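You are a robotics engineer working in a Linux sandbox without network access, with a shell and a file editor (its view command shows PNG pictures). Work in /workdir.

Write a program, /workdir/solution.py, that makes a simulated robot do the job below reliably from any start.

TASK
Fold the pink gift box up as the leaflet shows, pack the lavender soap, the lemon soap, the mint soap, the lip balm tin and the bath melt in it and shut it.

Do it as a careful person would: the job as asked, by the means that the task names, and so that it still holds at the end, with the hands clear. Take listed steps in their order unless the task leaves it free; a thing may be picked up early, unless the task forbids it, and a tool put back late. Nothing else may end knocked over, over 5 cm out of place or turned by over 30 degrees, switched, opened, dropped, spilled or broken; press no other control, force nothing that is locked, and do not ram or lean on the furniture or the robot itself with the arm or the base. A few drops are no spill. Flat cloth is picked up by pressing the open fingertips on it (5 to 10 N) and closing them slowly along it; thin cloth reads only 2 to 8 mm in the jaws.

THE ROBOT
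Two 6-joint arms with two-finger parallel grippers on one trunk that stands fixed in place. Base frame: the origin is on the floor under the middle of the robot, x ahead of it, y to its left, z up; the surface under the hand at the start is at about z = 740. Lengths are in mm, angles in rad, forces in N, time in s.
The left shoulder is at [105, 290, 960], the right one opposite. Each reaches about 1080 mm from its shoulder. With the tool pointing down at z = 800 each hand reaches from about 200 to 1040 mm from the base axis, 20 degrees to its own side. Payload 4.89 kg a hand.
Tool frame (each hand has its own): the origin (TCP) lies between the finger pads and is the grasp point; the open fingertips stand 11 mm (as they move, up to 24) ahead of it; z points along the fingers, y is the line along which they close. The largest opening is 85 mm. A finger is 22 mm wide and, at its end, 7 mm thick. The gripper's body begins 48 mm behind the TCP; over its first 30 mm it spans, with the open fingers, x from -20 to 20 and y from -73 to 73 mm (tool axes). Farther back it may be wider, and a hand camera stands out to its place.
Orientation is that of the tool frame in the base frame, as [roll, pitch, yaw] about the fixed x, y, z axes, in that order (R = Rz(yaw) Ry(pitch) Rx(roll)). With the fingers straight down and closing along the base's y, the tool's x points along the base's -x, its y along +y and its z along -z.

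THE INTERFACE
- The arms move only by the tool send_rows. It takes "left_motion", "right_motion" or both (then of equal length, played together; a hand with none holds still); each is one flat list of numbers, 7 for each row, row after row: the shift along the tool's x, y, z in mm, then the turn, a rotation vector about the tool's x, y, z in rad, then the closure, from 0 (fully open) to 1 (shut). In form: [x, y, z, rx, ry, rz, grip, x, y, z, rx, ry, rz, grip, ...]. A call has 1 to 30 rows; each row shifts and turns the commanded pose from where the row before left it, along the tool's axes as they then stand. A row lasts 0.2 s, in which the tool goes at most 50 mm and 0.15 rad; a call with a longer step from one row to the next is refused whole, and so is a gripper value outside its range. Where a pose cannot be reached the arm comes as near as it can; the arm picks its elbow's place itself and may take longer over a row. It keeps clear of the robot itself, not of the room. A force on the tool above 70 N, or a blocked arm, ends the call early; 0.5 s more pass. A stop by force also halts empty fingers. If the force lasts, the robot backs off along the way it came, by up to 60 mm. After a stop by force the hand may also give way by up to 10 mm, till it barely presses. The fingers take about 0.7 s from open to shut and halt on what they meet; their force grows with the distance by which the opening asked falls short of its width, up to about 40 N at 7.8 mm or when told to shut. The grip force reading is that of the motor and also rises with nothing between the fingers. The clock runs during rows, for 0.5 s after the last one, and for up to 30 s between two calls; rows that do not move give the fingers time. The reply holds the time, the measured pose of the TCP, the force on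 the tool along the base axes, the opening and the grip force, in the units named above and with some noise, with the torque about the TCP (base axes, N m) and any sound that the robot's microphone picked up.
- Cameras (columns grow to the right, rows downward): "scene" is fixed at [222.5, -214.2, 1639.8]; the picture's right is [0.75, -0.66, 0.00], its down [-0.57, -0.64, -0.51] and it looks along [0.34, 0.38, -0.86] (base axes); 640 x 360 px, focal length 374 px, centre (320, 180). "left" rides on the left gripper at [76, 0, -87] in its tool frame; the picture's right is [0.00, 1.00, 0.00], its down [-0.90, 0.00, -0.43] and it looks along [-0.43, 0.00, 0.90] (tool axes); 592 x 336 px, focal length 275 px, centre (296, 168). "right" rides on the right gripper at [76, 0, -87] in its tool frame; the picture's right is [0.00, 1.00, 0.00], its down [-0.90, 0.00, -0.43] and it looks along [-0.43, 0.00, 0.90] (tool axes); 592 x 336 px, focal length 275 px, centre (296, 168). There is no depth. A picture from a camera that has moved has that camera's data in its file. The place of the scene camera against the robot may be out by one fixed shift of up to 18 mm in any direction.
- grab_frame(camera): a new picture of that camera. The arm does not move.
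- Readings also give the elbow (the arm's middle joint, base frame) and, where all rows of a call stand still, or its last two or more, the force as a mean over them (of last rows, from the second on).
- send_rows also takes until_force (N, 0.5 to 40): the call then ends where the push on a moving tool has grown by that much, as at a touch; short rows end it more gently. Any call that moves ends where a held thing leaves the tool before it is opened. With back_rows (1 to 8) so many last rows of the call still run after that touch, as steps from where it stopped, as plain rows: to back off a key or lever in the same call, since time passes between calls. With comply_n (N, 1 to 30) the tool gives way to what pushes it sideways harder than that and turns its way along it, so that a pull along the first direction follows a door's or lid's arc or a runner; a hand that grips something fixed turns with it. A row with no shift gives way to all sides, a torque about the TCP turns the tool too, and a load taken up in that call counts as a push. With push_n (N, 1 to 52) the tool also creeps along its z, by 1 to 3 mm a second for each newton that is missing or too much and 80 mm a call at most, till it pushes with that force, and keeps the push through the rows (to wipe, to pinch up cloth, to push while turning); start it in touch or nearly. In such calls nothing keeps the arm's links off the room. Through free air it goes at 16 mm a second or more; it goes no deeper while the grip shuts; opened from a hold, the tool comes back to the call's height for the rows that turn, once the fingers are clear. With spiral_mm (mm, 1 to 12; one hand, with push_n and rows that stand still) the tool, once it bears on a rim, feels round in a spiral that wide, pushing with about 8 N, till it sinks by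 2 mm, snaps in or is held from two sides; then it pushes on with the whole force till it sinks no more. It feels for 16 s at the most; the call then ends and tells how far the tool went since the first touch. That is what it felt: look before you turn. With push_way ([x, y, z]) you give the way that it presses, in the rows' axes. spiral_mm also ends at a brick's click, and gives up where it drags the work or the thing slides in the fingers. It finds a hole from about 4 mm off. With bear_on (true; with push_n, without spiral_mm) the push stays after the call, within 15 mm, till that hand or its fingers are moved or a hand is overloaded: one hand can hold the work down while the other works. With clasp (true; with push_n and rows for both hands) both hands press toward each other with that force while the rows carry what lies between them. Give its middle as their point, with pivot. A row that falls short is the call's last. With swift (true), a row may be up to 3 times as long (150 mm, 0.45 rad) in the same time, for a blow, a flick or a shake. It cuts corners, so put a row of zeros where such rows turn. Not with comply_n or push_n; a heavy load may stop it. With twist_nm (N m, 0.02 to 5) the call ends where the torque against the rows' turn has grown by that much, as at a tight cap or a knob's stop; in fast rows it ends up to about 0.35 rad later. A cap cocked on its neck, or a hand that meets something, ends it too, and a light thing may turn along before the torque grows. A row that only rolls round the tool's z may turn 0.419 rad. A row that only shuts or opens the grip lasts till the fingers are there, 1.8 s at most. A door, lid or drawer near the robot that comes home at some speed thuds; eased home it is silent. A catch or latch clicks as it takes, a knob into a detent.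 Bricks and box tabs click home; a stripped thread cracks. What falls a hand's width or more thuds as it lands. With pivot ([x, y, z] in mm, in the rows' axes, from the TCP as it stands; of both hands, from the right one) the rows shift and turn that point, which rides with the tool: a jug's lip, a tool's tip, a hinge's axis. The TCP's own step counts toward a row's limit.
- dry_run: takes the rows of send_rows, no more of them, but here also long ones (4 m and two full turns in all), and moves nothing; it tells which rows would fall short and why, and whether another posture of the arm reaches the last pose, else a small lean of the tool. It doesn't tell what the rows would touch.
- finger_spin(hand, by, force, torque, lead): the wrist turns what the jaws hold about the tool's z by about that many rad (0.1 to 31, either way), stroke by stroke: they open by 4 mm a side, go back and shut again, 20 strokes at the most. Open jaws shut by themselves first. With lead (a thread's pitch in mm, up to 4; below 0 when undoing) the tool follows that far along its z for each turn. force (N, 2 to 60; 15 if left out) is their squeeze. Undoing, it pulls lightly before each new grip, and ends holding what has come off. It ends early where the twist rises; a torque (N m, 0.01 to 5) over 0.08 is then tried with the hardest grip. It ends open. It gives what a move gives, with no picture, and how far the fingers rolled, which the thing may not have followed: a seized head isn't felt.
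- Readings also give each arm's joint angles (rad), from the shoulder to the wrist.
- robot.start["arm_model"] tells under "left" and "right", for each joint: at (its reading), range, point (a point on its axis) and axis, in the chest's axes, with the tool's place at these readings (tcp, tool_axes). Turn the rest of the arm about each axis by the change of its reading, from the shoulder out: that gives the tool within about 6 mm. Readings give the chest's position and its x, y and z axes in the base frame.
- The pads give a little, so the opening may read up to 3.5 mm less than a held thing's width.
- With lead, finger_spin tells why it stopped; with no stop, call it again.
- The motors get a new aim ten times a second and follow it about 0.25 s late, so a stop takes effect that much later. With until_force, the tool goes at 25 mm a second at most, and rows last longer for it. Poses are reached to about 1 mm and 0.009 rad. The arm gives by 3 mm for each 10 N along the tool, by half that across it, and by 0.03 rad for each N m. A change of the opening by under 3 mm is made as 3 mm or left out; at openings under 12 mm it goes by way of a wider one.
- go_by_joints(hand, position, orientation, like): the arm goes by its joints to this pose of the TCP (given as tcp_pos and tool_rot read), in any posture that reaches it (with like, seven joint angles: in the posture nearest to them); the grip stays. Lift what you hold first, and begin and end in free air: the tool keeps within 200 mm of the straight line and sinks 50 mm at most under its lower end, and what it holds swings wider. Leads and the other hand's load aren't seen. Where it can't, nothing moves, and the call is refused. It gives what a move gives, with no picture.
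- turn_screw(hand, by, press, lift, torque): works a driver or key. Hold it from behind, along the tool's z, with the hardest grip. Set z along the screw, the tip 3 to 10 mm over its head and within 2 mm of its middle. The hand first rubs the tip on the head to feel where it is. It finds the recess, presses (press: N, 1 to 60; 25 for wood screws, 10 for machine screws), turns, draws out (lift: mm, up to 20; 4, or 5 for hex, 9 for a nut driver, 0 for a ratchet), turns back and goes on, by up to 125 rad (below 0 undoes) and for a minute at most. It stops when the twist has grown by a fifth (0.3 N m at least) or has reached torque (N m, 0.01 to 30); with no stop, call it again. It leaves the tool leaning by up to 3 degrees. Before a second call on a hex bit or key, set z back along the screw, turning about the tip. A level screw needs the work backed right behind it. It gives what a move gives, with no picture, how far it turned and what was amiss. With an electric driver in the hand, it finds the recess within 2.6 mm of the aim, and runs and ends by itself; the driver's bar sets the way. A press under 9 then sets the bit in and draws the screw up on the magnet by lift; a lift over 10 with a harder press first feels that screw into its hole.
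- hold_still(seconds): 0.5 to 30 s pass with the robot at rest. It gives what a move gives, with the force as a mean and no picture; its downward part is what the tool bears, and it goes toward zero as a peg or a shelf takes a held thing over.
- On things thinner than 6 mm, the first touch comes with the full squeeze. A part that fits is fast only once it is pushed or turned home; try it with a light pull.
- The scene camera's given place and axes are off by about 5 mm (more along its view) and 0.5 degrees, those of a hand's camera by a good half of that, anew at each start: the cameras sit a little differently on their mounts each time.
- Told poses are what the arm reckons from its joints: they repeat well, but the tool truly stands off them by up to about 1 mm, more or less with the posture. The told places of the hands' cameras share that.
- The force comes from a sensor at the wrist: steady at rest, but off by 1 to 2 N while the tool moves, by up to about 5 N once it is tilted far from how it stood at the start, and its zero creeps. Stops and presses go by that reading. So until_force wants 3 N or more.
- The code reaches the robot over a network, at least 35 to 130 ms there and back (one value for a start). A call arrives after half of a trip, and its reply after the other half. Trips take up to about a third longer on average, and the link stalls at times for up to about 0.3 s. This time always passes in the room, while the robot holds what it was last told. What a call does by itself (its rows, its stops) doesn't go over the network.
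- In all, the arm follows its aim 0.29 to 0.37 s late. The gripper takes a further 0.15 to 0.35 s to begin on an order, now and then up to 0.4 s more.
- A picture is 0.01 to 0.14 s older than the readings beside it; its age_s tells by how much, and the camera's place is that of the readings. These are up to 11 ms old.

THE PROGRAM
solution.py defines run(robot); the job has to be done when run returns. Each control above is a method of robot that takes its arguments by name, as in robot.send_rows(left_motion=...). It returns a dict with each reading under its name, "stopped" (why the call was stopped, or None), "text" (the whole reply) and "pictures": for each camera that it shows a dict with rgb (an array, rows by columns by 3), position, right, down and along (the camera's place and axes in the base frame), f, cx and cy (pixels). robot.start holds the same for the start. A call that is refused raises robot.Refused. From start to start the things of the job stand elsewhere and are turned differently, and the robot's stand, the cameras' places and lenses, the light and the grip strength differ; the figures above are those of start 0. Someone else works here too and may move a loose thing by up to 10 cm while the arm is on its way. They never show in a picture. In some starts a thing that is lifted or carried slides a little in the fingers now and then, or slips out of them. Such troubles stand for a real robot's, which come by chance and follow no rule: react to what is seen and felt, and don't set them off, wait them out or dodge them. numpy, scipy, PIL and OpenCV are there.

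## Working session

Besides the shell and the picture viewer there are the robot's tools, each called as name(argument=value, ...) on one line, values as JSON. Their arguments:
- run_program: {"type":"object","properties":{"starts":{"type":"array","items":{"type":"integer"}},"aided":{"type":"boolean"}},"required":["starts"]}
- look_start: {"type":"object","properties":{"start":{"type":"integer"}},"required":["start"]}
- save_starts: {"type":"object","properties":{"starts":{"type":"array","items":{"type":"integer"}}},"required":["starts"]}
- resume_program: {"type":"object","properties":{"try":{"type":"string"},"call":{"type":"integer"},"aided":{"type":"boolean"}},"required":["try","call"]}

Start 0 reads:
time_s: 0.0
left_tcp_pos: [617.9, 471.8, 1029.9]
left_tool_rot: [3.142, 0.0, 3.142]
left_ft_force: [0.0, 0.0, 0.0]
left_wrist_torque: [0.0, 0.0, 0.0]
left_width: 85.1
left_finger_force: 0.0
left_joint angles: [-0.335, 0.159, 0.0, 1.691, 1.848, 1.571, -0.335]
left_elbow: [126.2, 435.0, 1380.0]
right_tcp_pos: [545.6, -129.3, 1062.5]
right_tool_rot: [3.14, 0.002, 3.14]
right_ft_force: [0.0, 0.0, 0.0]
right_wrist_torque: [0.0, 0.0, 0.0]
right_width: 85.1
right_finger_force: 0.1
right_joint angles: [0.3, 0.154, 0.0, 1.611, 1.766, 1.569, 0.3]
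right_elbow: [120.1, -393.9, 1379.9]
chest position: [0.1, -0.1, 960.0]
chest axes: [[1.0, -0.0004, 0.0], [0.0004, 1.0, 0.0], [0.0, 0.0, 1.0]]
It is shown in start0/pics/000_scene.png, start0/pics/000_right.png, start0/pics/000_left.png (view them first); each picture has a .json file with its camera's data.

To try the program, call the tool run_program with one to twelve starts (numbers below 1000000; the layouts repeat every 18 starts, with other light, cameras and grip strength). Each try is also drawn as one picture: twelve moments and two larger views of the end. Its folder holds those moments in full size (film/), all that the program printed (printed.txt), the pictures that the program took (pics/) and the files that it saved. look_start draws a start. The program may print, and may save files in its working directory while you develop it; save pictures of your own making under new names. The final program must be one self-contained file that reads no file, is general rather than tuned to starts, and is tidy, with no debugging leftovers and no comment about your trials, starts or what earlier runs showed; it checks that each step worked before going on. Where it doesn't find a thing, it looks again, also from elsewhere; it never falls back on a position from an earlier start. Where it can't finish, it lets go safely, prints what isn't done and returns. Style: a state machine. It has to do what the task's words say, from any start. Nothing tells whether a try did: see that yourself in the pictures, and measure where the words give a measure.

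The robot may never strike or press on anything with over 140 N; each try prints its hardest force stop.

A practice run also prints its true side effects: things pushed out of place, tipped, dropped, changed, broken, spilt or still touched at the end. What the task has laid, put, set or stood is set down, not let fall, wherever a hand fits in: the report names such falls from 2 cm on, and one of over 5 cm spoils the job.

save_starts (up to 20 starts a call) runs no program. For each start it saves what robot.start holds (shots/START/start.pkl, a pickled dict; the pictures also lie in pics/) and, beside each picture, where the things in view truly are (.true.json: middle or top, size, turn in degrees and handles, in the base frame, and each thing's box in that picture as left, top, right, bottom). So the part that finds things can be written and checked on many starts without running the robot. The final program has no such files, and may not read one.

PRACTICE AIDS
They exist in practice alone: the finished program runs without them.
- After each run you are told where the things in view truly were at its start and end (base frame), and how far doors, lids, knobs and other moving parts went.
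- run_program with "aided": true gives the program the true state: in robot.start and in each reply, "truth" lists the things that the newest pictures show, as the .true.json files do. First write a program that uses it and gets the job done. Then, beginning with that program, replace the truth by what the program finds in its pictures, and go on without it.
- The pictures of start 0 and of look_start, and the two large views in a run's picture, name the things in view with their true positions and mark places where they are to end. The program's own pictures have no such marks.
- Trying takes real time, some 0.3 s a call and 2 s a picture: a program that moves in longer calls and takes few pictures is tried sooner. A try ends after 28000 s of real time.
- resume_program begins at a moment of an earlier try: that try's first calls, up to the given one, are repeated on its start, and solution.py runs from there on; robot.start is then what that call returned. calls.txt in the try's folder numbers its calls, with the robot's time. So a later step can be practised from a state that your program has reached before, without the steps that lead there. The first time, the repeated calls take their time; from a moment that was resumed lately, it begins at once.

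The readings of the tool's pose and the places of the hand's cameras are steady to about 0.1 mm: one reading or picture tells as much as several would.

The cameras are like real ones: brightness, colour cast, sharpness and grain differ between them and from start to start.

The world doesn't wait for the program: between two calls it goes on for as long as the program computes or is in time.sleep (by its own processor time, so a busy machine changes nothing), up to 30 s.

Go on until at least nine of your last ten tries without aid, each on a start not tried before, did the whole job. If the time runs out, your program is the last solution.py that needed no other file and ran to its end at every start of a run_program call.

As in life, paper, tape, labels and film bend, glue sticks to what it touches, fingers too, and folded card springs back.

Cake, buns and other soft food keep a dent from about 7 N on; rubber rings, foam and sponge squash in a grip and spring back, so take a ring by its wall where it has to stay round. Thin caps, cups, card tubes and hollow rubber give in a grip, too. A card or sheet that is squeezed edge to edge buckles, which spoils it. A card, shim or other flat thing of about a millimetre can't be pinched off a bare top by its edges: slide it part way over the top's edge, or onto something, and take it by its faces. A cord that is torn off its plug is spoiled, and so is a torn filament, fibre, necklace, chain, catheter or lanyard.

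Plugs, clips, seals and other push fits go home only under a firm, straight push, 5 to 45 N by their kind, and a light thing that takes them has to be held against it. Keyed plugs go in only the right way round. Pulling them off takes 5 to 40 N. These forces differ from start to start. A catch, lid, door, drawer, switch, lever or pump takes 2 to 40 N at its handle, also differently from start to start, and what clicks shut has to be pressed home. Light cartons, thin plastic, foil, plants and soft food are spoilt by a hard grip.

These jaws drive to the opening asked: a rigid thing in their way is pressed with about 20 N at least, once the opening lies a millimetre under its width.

```bash
cd /workdir; ls -laR . | head -50; cat start0/pics/*.json; nproc; free -g
```

```text
.:
total 16
drwxr-xr-x  4 agent agent 4096 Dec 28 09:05 .
drwxr-xr-x 22 root  root  4096 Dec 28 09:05 ..
drwxr-xr-x  2 agent agent 4096 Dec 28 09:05 pics
drwxr-xr-x  3 agent agent 4096 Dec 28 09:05 start0

./pics:
total 8
drwxr-xr-x 2 agent agent 4096 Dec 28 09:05 .
drwxr-xr-x 4 agent agent 4096 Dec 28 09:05 ..

./start0:
total 12
drwxr-xr-x 3 agent agent 4096 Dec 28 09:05 .
drwxr-xr-x 4 agent agent 4096 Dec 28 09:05 ..
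drwxr-xr-x 2 agent agent 4096 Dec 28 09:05 pics

./start0/pics:
total 1040
drwxr-xr-x 2 agent agent   4096 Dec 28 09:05 .
drwxr-xr-x 3 agent agent   4096 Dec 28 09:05 ..
-rw-r--r-- 1 agent agent    194 Jan  1  1970 000_left.json
-rw-r--r-- 1 agent agent 281247 Jan  1  1970 000_left.png
-rw-r--r-- 1 agent agent    193 Jan  1  1970 000_right.json
-rw-r--r-- 1 agent agent 319259 Jan  1  1970 000_right.png
-rw-r--r-- 1 agent agent    197 Jan  1  1970 000_scene.json
-rw-r--r-- 1 agent agent 439702 Jan  1  1970 000_scene.png
{"position": [540.8, 471.9, 1117.0], "right": [0.0017, 1.0, 0.0005], "down": [0.9039, -0.0017, 0.4277], "along": [0.4277, -0.0003, -0.9039], "f": 275.4, "cx": 296.0, "cy": 168.0, "age_s": 0.016}{"position": [468.9, -130.0, 1148.4], "right": [0.0022, 1.0, 0.0018], "down": [0.9034, -0.0028, 0.4289], "along": [0.429, 0.0007, -0.9034], "f": 275.4, "cx": 296.0, "cy": 168.0, "age_s": 0.038}{"position": [222.5, -214.2, 1639.8], "right": [0.7472, -0.6646, 0.0], "down": [-0.5727, -0.6438, -0.5075], "along": [0.3373, 0.3792, -0.8617], "f": 373.8, "cx": 320.0, "cy": 180.0, "age_s": 0.044}2
               total        used        free      shared  buff/cache   available
Mem:               3           0           3           0           0           3
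Swap:              0           0           0
```

View /workdir/start0/pics/000_scene.png

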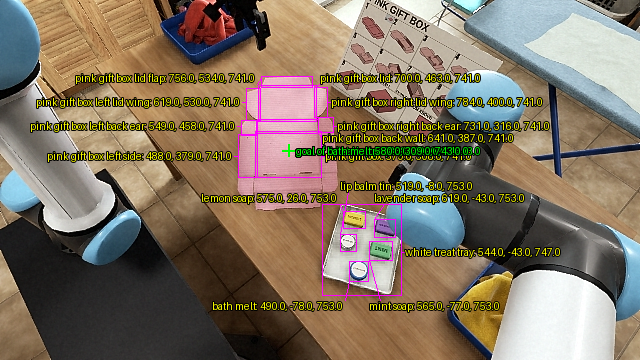

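View /workdir/start0/pics/000_right.png

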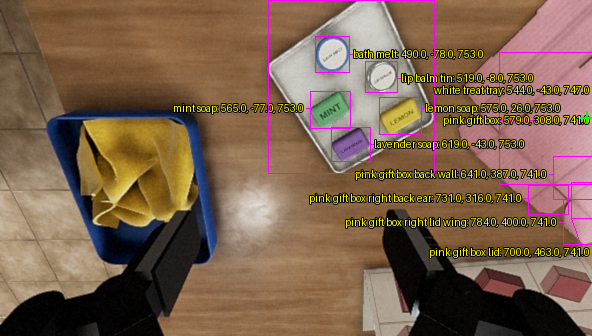

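View /workdir/start0/pics/000_left.png

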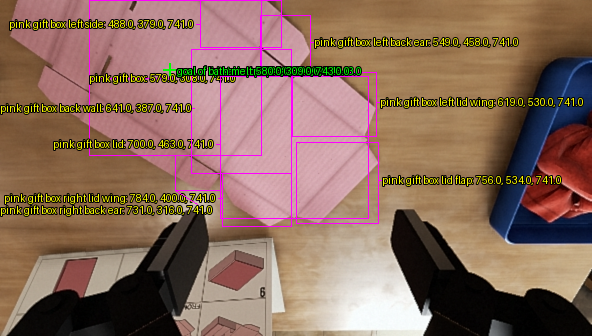

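save_starts(starts=[0,1,2,3,4,5,6,7,8,9,10,11,12,13,14,15,16,17])

```text
shots/0: start.pkl, pics/000_scene.true.json, pics/000_right.true.json, pics/000_left.true.json
shots/1: start.pkl, pics/000_scene.true.json, pics/000_right.true.json, pics/000_left.true.json
shots/2: start.pkl, pics/000_scene.true.json, pics/000_right.true.json, pics/000_left.true.json
shots/3: start.pkl, pics/000_scene.true.json, pics/000_right.true.json, pics/000_left.true.json
shots/4: start.pkl, pics/000_scene.true.json, pics/000_right.true.json, pics/000_left.true.json
shots/5: start.pkl, pics/000_scene.true.json, pics/000_right.true.json, pics/000_left.true.json
shots/6: start.pkl, pics/000_scene.true.json, pics/000_right.true.json, pics/000_left.true.json
shots/7: start.pkl, pics/000_scene.true.json, pics/000_right.true.json, pics/000_left.true.json
shots/8: start.pkl, pics/000_scene.true.json, pics/000_right.true.json, pics/000_left.true.json
shots/9: start.pkl, pics/000_scene.true.json, pics/000_right.true.json, pics/000_left.true.json
shots/10: start.pkl, pics/000_scene.true.json, pics/000_right.true.json, pics/000_left.true.json
shots/11: start.pkl, pics/000_scene.true.json, pics/000_right.true.json, pics/000_left.true.json
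shots/12: start.pkl, pics/000_scene.true.json, pics/000_right.true.json, pics/000_left.true.json
shots/13: start.pkl, pics/000_scene.true.json, pics/000_right.true.json, pics/000_left.true.json
shots/14: start.pkl, pics/000_scene.true.json, pics/000_right.true.json, pics/000_left.true.json
shots/15: start.pkl, pics/000_scene.true.json, pics/000_right.true.json, pics/000_left.true.json
shots/16: start.pkl, pics/000_scene.true.json, pics/000_right.true.json, pics/000_left.true.json
shots/17: start.pkl, pics/000_scene.true.json, pics/000_right.true.json, pics/000_left.true.json
```

```bash
cd /workdir; ls -R shots | head -30; cat shots/0/pics/*scene*.true.json; python3 -c "
import pickle
d=pickle.load(open('shots/0/start.pkl','rb'))
for k,v in d.items():
    if k!='pictures': print(k,':',v)
"; python3 -V; pip list 2>/dev/null
```

```text
shots:
0
1
10
11
12
13
14
15
16
17
2
3
4
5
6
7
8
9

shots/0:
pics
start.pkl

shots/0/pics:
000_left.json
000_left.png
000_left.true.json
000_right.json
000_right.png
{"time_s": 0.0, "things": [{"name": "pink gift box", "centre": [579.0, 308.0, 741.0], "size": [183.0, 153.0, 3.0], "yaw": -38.0, "tilt": 0, "foot_top_z": [740.0, 743.0], "box": [255, 131, 321, 177]}, {"name": "lavender soap", "centre": [619.0, -43.0, 753.0], "size": [52.0, 34.0, 18.0], "yaw": 123.0, "tilt": 0, "foot_top_z": [744.0, 762.0], "box": [374, 219, 395, 237]}, {"name": "pink gift box inside", "top": [580.0, 309.0, 743.0], "size": [156.0, 116.0], "yaw": -38.0}, {"name": "lemon soap", "centre": [575.0, 26.0, 753.0], "size": [52.0, 34.0, 18.0], "yaw": 123.0, "tilt": 0, "foot_top_z": [744.0, 762.0], "box": [343, 211, 365, 228]}, {"name": "mint soap", "centre": [565.0, -77.0, 753.0], "size": [52.0, 34.0, 18.0], "yaw": 123.0, "tilt": 0, "foot_top_z": [744.0, 762.0], "box":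 [369, 241, 392, 260]}, {"name": "lip balm tin", "centre": [519.0, -8.0, 753.0], "size": [40.0, 40.0, 18.0], "yaw": 123.0, "tilt": 0, "foot_top_z": [744.0, 762.0], "box": [340, 234, 356, 251]}, {"name": "bath melt", "centre": [490.0, -78.0, 753.0], "size": [44.0, 44.0, 18.0], "yaw": 123.0, "tilt": 0, "foot_top_z": [744.0, 762.0], "box": [349, 261, 368, 281]}, {"name": "pink gift box left lid wing", "centre": [619.0, 530.0, 741.0], "handles": [[615.0, 547.0, 741.0]], "moves": "turns", "axis": [0.62, 0.79, 0.0], "pivot": [631.0, 516.0, 741.0], "now": 0.0, "shut_open": [90.0, 0.0], "box": [246, 88, 260, 120]}, {"name": "pink gift box left back ear", "centre": [549.0, 458.0, 741.0], "handles": [[570.0, 468.0, 741.0]], "moves": "turns", "axis": [0.79, -0.62, 0.0], "pivot": [532.0, 437.0, 741.0], "now": 0.0, "shut_open": [90.0, 0.0], "box": [241, 120, 256, 135]}, {"name": "pink gift box lid", "centre": [700.0, 463.0, 741.0], "moves": "turns", "axis": [0.79, -0.62, 0.0], "pivot": [655.0, 406.0, 741.0], "now": 0.0, "shut_open": [90.0, 0.0], "box": [258, 85, 316, 121]}, {"name": "pink gift box back wall", "centre": [641.0, 387.0, 741.0], "moves": "turns", "axis": [0.79, -0.62, 0.0], "pivot": [626.0, 368.0, 741.0], "now": -0.0, "shut_open": [90.0, 0.0], "box": [257, 119, 318, 133]}, {"name": "pink gift box lid flap", "centre": [756.0, 534.0, 741.0], "handles": [[763.0, 544.0, 741.0]], "moves": "turns", "axis": [0.79, -0.62, 0.0], "pivot": [744.0, 519.0, 741.0], "now": 0.0, "shut_open": [90.0, 0.0], "box": [261, 76, 312, 87]}, {"name": "pink gift box left side", "centre": [488.0, 379.0, 741.0], "moves": "turns", "axis": [0.62, 0.79, 0.0], "pivot": [507.0, 364.0, 741.0], "now": 0.0, "shut_open": [90.0, 0.0], "box": [238, 134, 257, 177]}, {"name": "white treat tray", "centre": [544.0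, -43.0, 747.0], "size": [170.0, 200.0, 14.0], "yaw": 123.0, "tilt": 0, "foot_top_z": [740.0, 754.0], "box": [322, 204, 401, 295]}, {"name": "pink gift box right lid wing", "centre": [784.0, 400.0, 741.0], "handles": [[802.0, 400.0, 741.0]], "moves": "turns", "axis": [-0.62, -0.79, 0.0], "pivot": [768.0, 409.0, 741.0], "now": 0.0, "shut_open": [90.0, 0.0], "box": [314, 87, 327, 117]}, {"name": "pink gift box right back ear", "centre": [731.0, 316.0, 741.0], "handles": [[741.0, 334.0, 741.0]], "moves": "turns", "axis": [0.79, -0.62, 0.0], "pivot": [715.0, 294.0, 741.0], "now": 0.0, "shut_open": [90.0, 0.0], "box": [318, 117, 333, 132]}]}stopped : None
text : time_s: 0.0
left_tcp_pos: [617.9, 471.8, 1029.9]
left_tool_rot: [3.142, 0.0, 3.142]
left_ft_force: [0.0, 0.0, 0.0]
left_wrist_torque: [0.0, 0.0, 0.0]
left_width: 85.1
left_finger_force: 0.0
left_joint angles: [-0.335, 0.159, 0.0, 1.691, 1.848, 1.571, -0.335]
left_elbow: [126.2, 435.0, 1380.0]
right_tcp_pos: [545.6, -129.3, 1062.5]
right_tool_rot: [3.14, 0.002, 3.14]
right_ft_force: [0.0, 0.0, 0.0]
right_wrist_torque: [0.0, 0.0, 0.0]
right_width: 85.1
right_finger_force: 0.1
right_joint angles: [0.3, 0.154, 0.0, 1.611, 1.766, 1.569, 0.3]
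right_elbow: [120.1, -393.9, 1379.9]
chest position: [0.1, -0.1, 960.0]
chest axes: [[1.0, -0.0004, 0.0], [0.0004, 1.0, 0.0], [0.0, 0.0, 1.0]]
time_s : 0.0
left_tcp_pos : [617.9, 471.8, 1029.9]
left_tool_rot : [3.142, 0.0, 3.142]
left_ft_force : [0.0, 0.0, 0.0]
left_wrist_torque : [0.0, 0.0, 0.0]
left_width : 85.1
left_finger_force : 0.0
left_joint angles : [-0.335, 0.159, 0.0, 1.691, 1.848, 1.571, -0.335]
left_elbow : [126.2, 435.0, 1380.0]
right_tcp_pos : [545.6, -129.3, 1062.5]
right_tool_rot : [3.14, 0.002, 3.14]
right_ft_force : [0.0, 0.0, 0.0]
right_wrist_torque : [0.0, 0.0, 0.0]
right_width : 85.1
right_finger_force : 0.1
right_joint angles : [0.3, 0.154, 0.0, 1.611, 1.766, 1.569, 0.3]
right_elbow : [120.1, -393.9, 1379.9]
chest position : [0.1, -0.1, 960.0]
chest axes : [[1.0, -0.0004, 0.0], [0.0004, 1.0, 0.0], [0.0, 0.0, 1.0]]
arm_model : {'left': {'at': [-0.33458, 0.15848, 0.0, 1.69053, 1.84883, 1.57115, -0.33458], 'range': [[-2.96706, 2.96706], [-1.65806, 1.95477], [0.0, 0.0], [0.03491, 2.86234], [-1.15192, 4.76475], [-2.96706, 2.96706], [-3.05433, 3.05433]], 'point': [[60.0, 420.0, 0.0], [105.3, 289.6, 0.0], [105.3, 289.6, 0.0], [125.6, 435.4, 419.7], [481.7, 559.2, 312.0], [523.4, 439.2, 312.0], [617.8, 472.1, 212.0]], 'axis': [[0.0, 0.0, -1.0], [-0.3283, 0.9446, 0.0], [0.0, 0.0, 0.0], [-0.3283, 0.9446, 0.0], [0.3283, -0.9446, 0.0], [0.9446, 0.3283, -0.0002], [0.0003, -0.0002, 1.0]], 'slides': [False, False, False, False, False, False, False], 'tcp': [617.8, 472.1, 70.0], 'tool_axes': [[-1.0, 0.0, 0.0003], [0.0, 1.0, 0.0002], [-0.0003, 0.0002, -1.0]]}, 'right': {'at': [0.30037, 0.15341, 0.0, 1.61164, 1.76627, 1.56992, 0.30089], 'range': [[-2.96706, 2.96706], [-1.65806, 1.95477], [0.0, 0.0], [0.03491, 2.86234], [-1.15192, 4.76475], [-2.96706, 2.96706], [-3.05433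, 3.05433]], 'point': [[60.0, -420.0, 0.0], [19.2, -288.2, 0.0], [19.2, -288.2, 0.0], [119.9, -394.1, 420.0], [487.4, -280.3, 344.4], [449.8, -159.0, 344.4], [545.4, -129.3, 244.5]], 'axis': [[0.0, 0.0, 1.0], [-0.2958, 0.9552, 0.0], [0.0, 0.0, 0.0], [-0.2958, 0.9552, 0.0], [0.2958, -0.9552, 0.0], [-0.9552, -0.2958, -0.0013], [0.0009, 0.0012, -1.0]], 'slides': [False, False, False, False, False, False, False], 'tcp': [545.6, -129.1, 102.5], 'tool_axes': [[-1.0, 0.0005, -0.0009], [0.0005, 1.0, 0.0012], [0.0009, 0.0012, -1.0]]}}
Python 3.13.15
```

```bash
cd /workdir; mkdir -p v; cat > mont.py <<'E'
import sys, cv2, numpy as np
def mont(files, out, cols=3, scale=1.0):
    ims=[cv2.imread(f) for f in files]
    h=max(i.shape[0] for i in ims); w=max(i.shape[1] for i in ims)
    rows=(len(ims)+cols-1)//cols
    M=np.zeros((rows*h,cols*w,3),np.uint8)
    for k,i in enumerate(ims):
        M[k//cols*h:k//cols*h+i.shape[0],k%cols*w:k%cols*w+i.shape[1]]=i
        cv2.putText(M,files[k][-28:],(k%cols*w+2,k//cols*h+12),0,0.4,(0,255,255),1)
    if scale!=1: M=cv2.resize(M,None,fx=scale,fy=scale,interpolation=cv2.INTER_CUBIC if scale>1 else cv2.INTER_AREA)
    cv2.imwrite(out,M)
if __name__=='__main__':
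    mont(sys.argv[4:],sys.argv[1],int(sys.argv[2]),float(sys.argv[3]))
E
python3 mont.py v/a.png 3 1 $(for i in 0 1 2 3 4 5 6 7 8; do echo shots/$i/pics/000_scene.png; done)
python3 mont.py v/b.png 3 1 $(for i in 9 10 11 12 13 14 15 16 17; do echo shots/$i/pics/000_scene.png; done)
python3 - <<'E'
import json,glob
for s in range(18):
    T={}
    for f in glob.glob(f'shots/{s}/pics/*.true.json'):
        for t in json.load(open(f))['things']: T[t['name']]=t
    print(s)
    for n,t in T.items():
        if 'moves' not in t: print('   ',n,t.get('centre',t.get('top')),t.get('size'),t.get('yaw'))
E
```

```text
0
    pink gift box [579.0, 308.0, 741.0] [183.0, 153.0, 3.0] -38.0
    lavender soap [619.0, -43.0, 753.0] [52.0, 34.0, 18.0] 123.0
    pink gift box inside [580.0, 309.0, 743.0] [156.0, 116.0] -38.0
    lemon soap [575.0, 26.0, 753.0] [52.0, 34.0, 18.0] 123.0
    mint soap [565.0, -77.0, 753.0] [52.0, 34.0, 18.0] 123.0
    lip balm tin [519.0, -8.0, 753.0] [40.0, 40.0, 18.0] 123.0
    bath melt [490.0, -78.0, 753.0] [44.0, 44.0, 18.0] 123.0
    white treat tray [544.0, -43.0, 747.0] [170.0, 200.0, 14.0] 123.0
1
    pink gift box [439.0, 111.0, 741.0] [183.0, 153.0, 3.0] -75.0
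    lavender soap [430.0, -253.0, 753.0] [52.0, 34.0, 18.0] 78.0
    pink gift box inside [441.0, 111.0, 743.0] [156.0, 116.0] -75.0
    lemon soap [448.0, -173.0, 753.0] [52.0, 34.0, 18.0] 78.0
    mint soap [367.0, -240.0, 753.0] [52.0, 34.0, 18.0] 78.0
    lip balm tin [383.0, -158.0, 753.0] [40.0, 40.0, 18.0] 78.0
    bath melt [313.0, -187.0, 753.0] [44.0, 44.0, 18.0] 78.0
    yellow towel [574.0, -474.0, 765.0] None None
    small towel tub [600.0, -475.0, 762.0] [200.0, 270.0, 45.0] -90.0
2
    pink gift box [477.0, 178.0, 741.0] [183.0, 153.0, 3.0] -69.0
    pink gift box inside [479.0, 178.0, 743.0] [156.0, 116.0] -69.0
    lemon soap [484.0, -163.0, 753.0] [52.0, 34.0, 18.0] 95.0
    lip balm tin [418.0, -168.0, 753.0] [40.0, 40.0, 18.0] 95.0
    yellow towel [624.0, -524.0, 765.0] None None
    small towel tub [650.0, -525.0, 762.0] [200.0, 270.0, 45.0] -90.0
    gift box leaflet [914.0, 160.0, 873.0] [420.0, 193.0, 265.0] -93.0
3
    pink gift box [440.0, 228.0, 741.0] [183.0, 153.0, 3.0] -44.0
    lavender soap [401.0, -225.0, 753.0] [52.0, 34.0, 18.0] -14.0
    pink gift box inside [441.0, 229.0, 743.0] [156.0, 116.0] -44.0
    lemon soap [481.0, -245.0, 753.0] [52.0, 34.0, 18.0] -14.0
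    mint soap [416.0, -163.0, 753.0] [52.0, 34.0, 18.0] -14.0
    lip balm tin [497.0, -181.0, 753.0] [40.0, 40.0, 18.0] -14.0
    bath melt [470.0, -110.0, 753.0] [44.0, 44.0, 18.0] -14.0
    yellow towel [574.0, -474.0, 765.0] None None
    small towel tub [600.0, -475.0, 762.0] [200.0, 270.0, 45.0] -90.0
    gift box leaflet [880.0, 200.0, 873.0] [420.0, 193.0, 265.0] -87.0
4
    pink gift box [446.0, 214.0, 741.0] [183.0, 153.0, 3.0] -78.0
    lavender soap [334.0, -142.0, 753.0] [52.0, 34.0, 18.0] -69.0
    pink gift box inside [448.0, 215.0, 743.0] [156.0, 116.0] -78.0
    lemon soap [363.0, -219.0, 753.0] [52.0, 34.0, 18.0] -69.0
    mint soap [394.0, -120.0, 753.0] [52.0, 34.0, 18.0] -69.0
    lip balm tin [425.0, -197.0, 753.0] [40.0, 40.0, 18.0] -69.0
    bath melt [468.0, -134.0, 753.0] [44.0, 44.0, 18.0] -69.0
5
    pink gift box [490.0, 186.0, 741.0] [183.0, 153.0, 3.0] -117.0
    lavender soap [560.0, -41.0, 753.0] [52.0, 34.0, 18.0] -139.0
    pink gift box inside [492.0, 185.0, 743.0] [156.0, 116.0] -117.0
    lemon soap [498.0, -95.0, 753.0] [52.0, 34.0, 18.0] -139.0
    mint soap [602.0, -89.0, 753.0] [52.0, 34.0, 18.0] -139.0
    lip balm tin [541.0, -145.0, 753.0] [40.0, 40.0, 18.0] -139.0
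    bath melt [614.0, -163.0, 753.0] [44.0, 44.0, 18.0] -139.0
    white treat tray [572.0, -115.0, 747.0] [170.0, 200.0, 14.0] -139.0
6
    pink gift box [477.0, 114.0, 741.0] [183.0, 153.0, 3.0] 19.0
    lavender soap [418.0, -244.0, 753.0] [52.0, 34.0, 18.0] -30.0
    pink gift box inside [477.0, 116.0, 743.0] [156.0, 116.0] 19.0
    lemon soap [489.0, -285.0, 753.0] [52.0, 34.0, 18.0] -30.0
    mint soap [450.0, -189.0, 753.0] [52.0, 34.0, 18.0] -30.0
    lip balm tin [523.0, -228.0, 753.0] [40.0, 40.0, 18.0] -30.0
    bath melt [516.0, -153.0, 753.0] [44.0, 44.0, 18.0] -30.0
    yellow towel [674.0, -474.0, 765.0] None None
    small towel tub [700.0, -475.0, 762.0] [200.0, 270.0, 45.0] -90.0
7
    pink gift box [514.0, 164.0, 741.0] [183.0, 153.0, 3.0] -2.0
    lavender soap [553.0, -291.0, 753.0] [52.0, 34.0, 18.0] 84.0
    pink gift box inside [514.0, 166.0, 743.0] [156.0, 116.0] -2.0
    lemon soap [562.0, -209.0, 753.0] [52.0, 34.0, 18.0] 84.0
    mint soap [490.0, -284.0, 753.0] [52.0, 34.0, 18.0] 84.0
    lip balm tin [497.0, -201.0, 753.0] [40.0, 40.0, 18.0] 84.0
    bath melt [430.0, -237.0, 753.0] [44.0, 44.0, 18.0] 84.0
    white treat tray [494.0, -244.0, 747.0] [170.0, 200.0, 14.0] 84.0
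    yellow towel [624.0, -524.0, 765.0] None None
    small towel tub [650.0, -525.0, 762.0] [200.0, 270.0, 45.0] -90.0
8
    pink gift box [531.0, 132.0, 741.0] [183.0, 153.0, 3.0] -97.0
    lavender soap [644.0, -142.0, 753.0] [52.0, 34.0, 18.0] 147.0
    pink gift box inside [533.0, 132.0, 743.0] [156.0, 116.0] -97.0
    lemon soap [575.0, -97.0, 753.0] [52.0, 34.0, 18.0] 147.0
    mint soap [610.0, -196.0, 753.0] [52.0, 34.0, 18.0] 147.0
    lip balm tin [539.0, -152.0, 753.0] [40.0, 40.0, 18.0] 147.0
    bath melt [541.0, -228.0, 753.0] [44.0, 44.0, 18.0] 147.0
9
    pink gift box [454.0, 233.0, 741.0] [183.0, 153.0, 3.0] 14.0
    lavender soap [345.0, -61.0, 753.0] [52.0, 34.0, 18.0] -72.0
    pink gift box inside [453.0, 235.0, 743.0] [156.0, 116.0] 14.0
    lemon soap [370.0, -139.0, 753.0] [52.0, 34.0, 18.0] -72.0
    mint soap [405.0, -41.0, 753.0] [52.0, 34.0, 18.0] -72.0
    lip balm tin [433.0, -119.0, 753.0] [40.0, 40.0, 18.0] -72.0
    bath melt [479.0, -59.0, 753.0] [44.0, 44.0, 18.0] -72.0
    yellow towel [624.0, -374.0, 765.0] None None
    small towel tub [650.0, -375.0, 762.0] [200.0, 270.0, 45.0] -90.0
    gift box leaflet [928.0, 307.0, 873.0] [420.0, 193.0, 265.0] -94.0
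    white treat tray [418.0, -79.0, 747.0] [170.0, 200.0, 14.0] -72.0
10
    pink gift box [452.0, 177.0, 741.0] [183.0, 153.0, 3.0] -30.0
    lavender soap [552.0, -147.0, 753.0] [52.0, 34.0, 18.0] -167.0
    pink gift box inside [452.0, 178.0, 743.0] [156.0, 116.0] -30.0
    lemon soap [472.0, -165.0, 753.0] [52.0, 34.0, 18.0] -167.0
    mint soap [566.0, -209.0, 753.0] [52.0, 34.0, 18.0] -167.0
    lip balm tin [485.0, -229.0, 753.0] [40.0, 40.0, 18.0] -167.0
    bath melt [541.0, -280.0, 753.0] [44.0, 44.0, 18.0] -167.0
    yellow towel [624.0, -524.0, 765.0] None None
    small towel tub [650.0, -525.0, 762.0] [200.0, 270.0, 45.0] -90.0
11
    pink gift box [453.0, 192.0, 741.0] [183.0, 153.0, 3.0] -105.0
    lavender soap [451.0, -79.0, 753.0] [52.0, 34.0, 18.0] -153.0
    pink gift box inside [455.0, 192.0, 743.0] [156.0, 116.0] -105.0
    lemon soap [377.0, -115.0, 753.0] [52.0, 34.0, 18.0] -153.0
    mint soap [479.0, -136.0, 753.0] [52.0, 34.0, 18.0] -153.0
    lip balm tin [406.0, -175.0, 753.0] [40.0, 40.0, 18.0] -153.0
    bath melt [472.0, -211.0, 753.0] [44.0, 44.0, 18.0] -153.0
    yellow towel [624.0, -424.0, 765.0] None None
    small towel tub [650.0, -425.0, 762.0] [200.0, 270.0, 45.0] -90.0
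    white treat tray [444.0, -154.0, 747.0] [170.0, 200.0, 14.0] -153.0
12
    pink gift box [472.0, 88.0, 741.0] [183.0, 153.0, 3.0] -54.0
    lavender soap [255.0, -178.0, 753.0] [52.0, 34.0, 18.0] -91.0
    pink gift box inside [474.0, 89.0, 743.0] [156.0, 116.0] -54.0
    mint soap [319.0, -179.0, 753.0] [52.0, 34.0, 18.0] -91.0
    lip balm tin [321.0, -262.0, 753.0] [40.0, 40.0, 18.0] -91.0
    bath melt [383.0, -220.0, 753.0] [44.0, 44.0, 18.0] -91.0
    yellow towel [574.0, -524.0, 765.0] None None
    gift box leaflet [875.0, 85.0, 873.0] [420.0, 193.0, 265.0] -88.0
    small towel tub [600.0, -525.0, 762.0] [200.0, 270.0, 45.0] -90.0
13
    pink gift box [447.0, 172.0, 741.0] [183.0, 153.0, 3.0] -64.0
    lavender soap [523.0, -93.0, 753.0] [52.0, 34.0, 18.0] 144.0
    pink gift box inside [448.0, 172.0, 743.0] [156.0, 116.0] -64.0
    lemon soap [457.0, -45.0, 753.0] [52.0, 34.0, 18.0] 144.0
    mint soap [486.0, -145.0, 753.0] [52.0, 34.0, 18.0] 144.0
    lip balm tin [417.0, -98.0, 753.0] [40.0, 40.0, 18.0] 144.0
    bath melt [416.0, -173.0, 753.0] [44.0, 44.0, 18.0] 144.0
    yellow towel [624.0, -424.0, 765.0] None None
    small towel tub [650.0, -425.0, 762.0] [200.0, 270.0, 45.0] -90.0
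    white treat tray [453.0, -121.0, 747.0] [170.0, 200.0, 14.0] 144.0
14
    pink gift box [480.0, 222.0, 741.0] [183.0, 153.0, 3.0] -107.0
    lavender soap [339.0, -41.0, 753.0] [52.0, 34.0, 18.0] -75.0
    pink gift box inside [482.0, 222.0, 743.0] [156.0, 116.0] -107.0
    lemon soap [361.0, -120.0, 753.0] [52.0, 34.0, 18.0] -75.0
    mint soap [401.0, -24.0, 753.0] [52.0, 34.0, 18.0] -75.0
    lip balm tin [425.0, -103.0, 753.0] [40.0, 40.0, 18.0] -75.0
    bath melt [473.0, -45.0, 753.0] [44.0, 44.0, 18.0] -75.0
    white treat tray [412.0, -62.0, 747.0] [170.0, 200.0, 14.0] -75.0
    yellow towel [624.0, -424.0, 765.0] None None
15
    pink gift box [559.0, 80.0, 741.0] [183.0, 153.0, 3.0] -77.0
    lavender soap [518.0, -157.0, 753.0] [52.0, 34.0, 18.0] -86.0
    pink gift box inside [561.0, 81.0, 743.0] [156.0, 116.0] -77.0
    lemon soap [523.0, -239.0, 753.0] [52.0, 34.0, 18.0] -86.0
    mint soap [582.0, -153.0, 753.0] [52.0, 34.0, 18.0] -86.0
    lip balm tin [589.0, -236.0, 753.0] [40.0, 40.0, 18.0] -86.0
    bath melt [648.0, -189.0, 753.0] [44.0, 44.0, 18.0] -86.0
    yellow towel [674.0, -474.0, 765.0] None None
16
    pink gift box [451.0, 358.0, 741.0] [183.0, 153.0, 3.0] -82.0
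    lavender soap [422.0, -78.0, 753.0] [52.0, 34.0, 18.0] -16.0
    pink gift box inside [453.0, 358.0, 743.0] [156.0, 116.0] -82.0
    lemon soap [501.0, -100.0, 753.0] [52.0, 34.0, 18.0] -16.0
    mint soap [440.0, -16.0, 753.0] [52.0, 34.0, 18.0] -16.0
    lip balm tin [520.0, -37.0, 753.0] [40.0, 40.0, 18.0] -16.0
    bath melt [496.0, 34.0, 753.0] [44.0, 44.0, 18.0] -16.0
17
    pink gift box [464.0, 258.0, 741.0] [183.0, 153.0, 3.0] -29.0
    lavender soap [519.0, -266.0, 753.0] [52.0, 34.0, 18.0] 62.0
    pink gift box inside [465.0, 259.0, 743.0] [156.0, 116.0] -29.0
    lemon soap [558.0, -193.0, 753.0] [52.0, 34.0, 18.0] 62.0
    mint soap [463.0, -236.0, 753.0] [52.0, 34.0, 18.0] 62.0
    lip balm tin [500.0, -162.0, 753.0] [40.0, 40.0, 18.0] 62.0
    bath melt [425.0, -171.0, 753.0] [44.0, 44.0, 18.0] 62.0
    white treat tray [481.0, -200.0, 747.0] [170.0, 200.0, 14.0] 62.0
```

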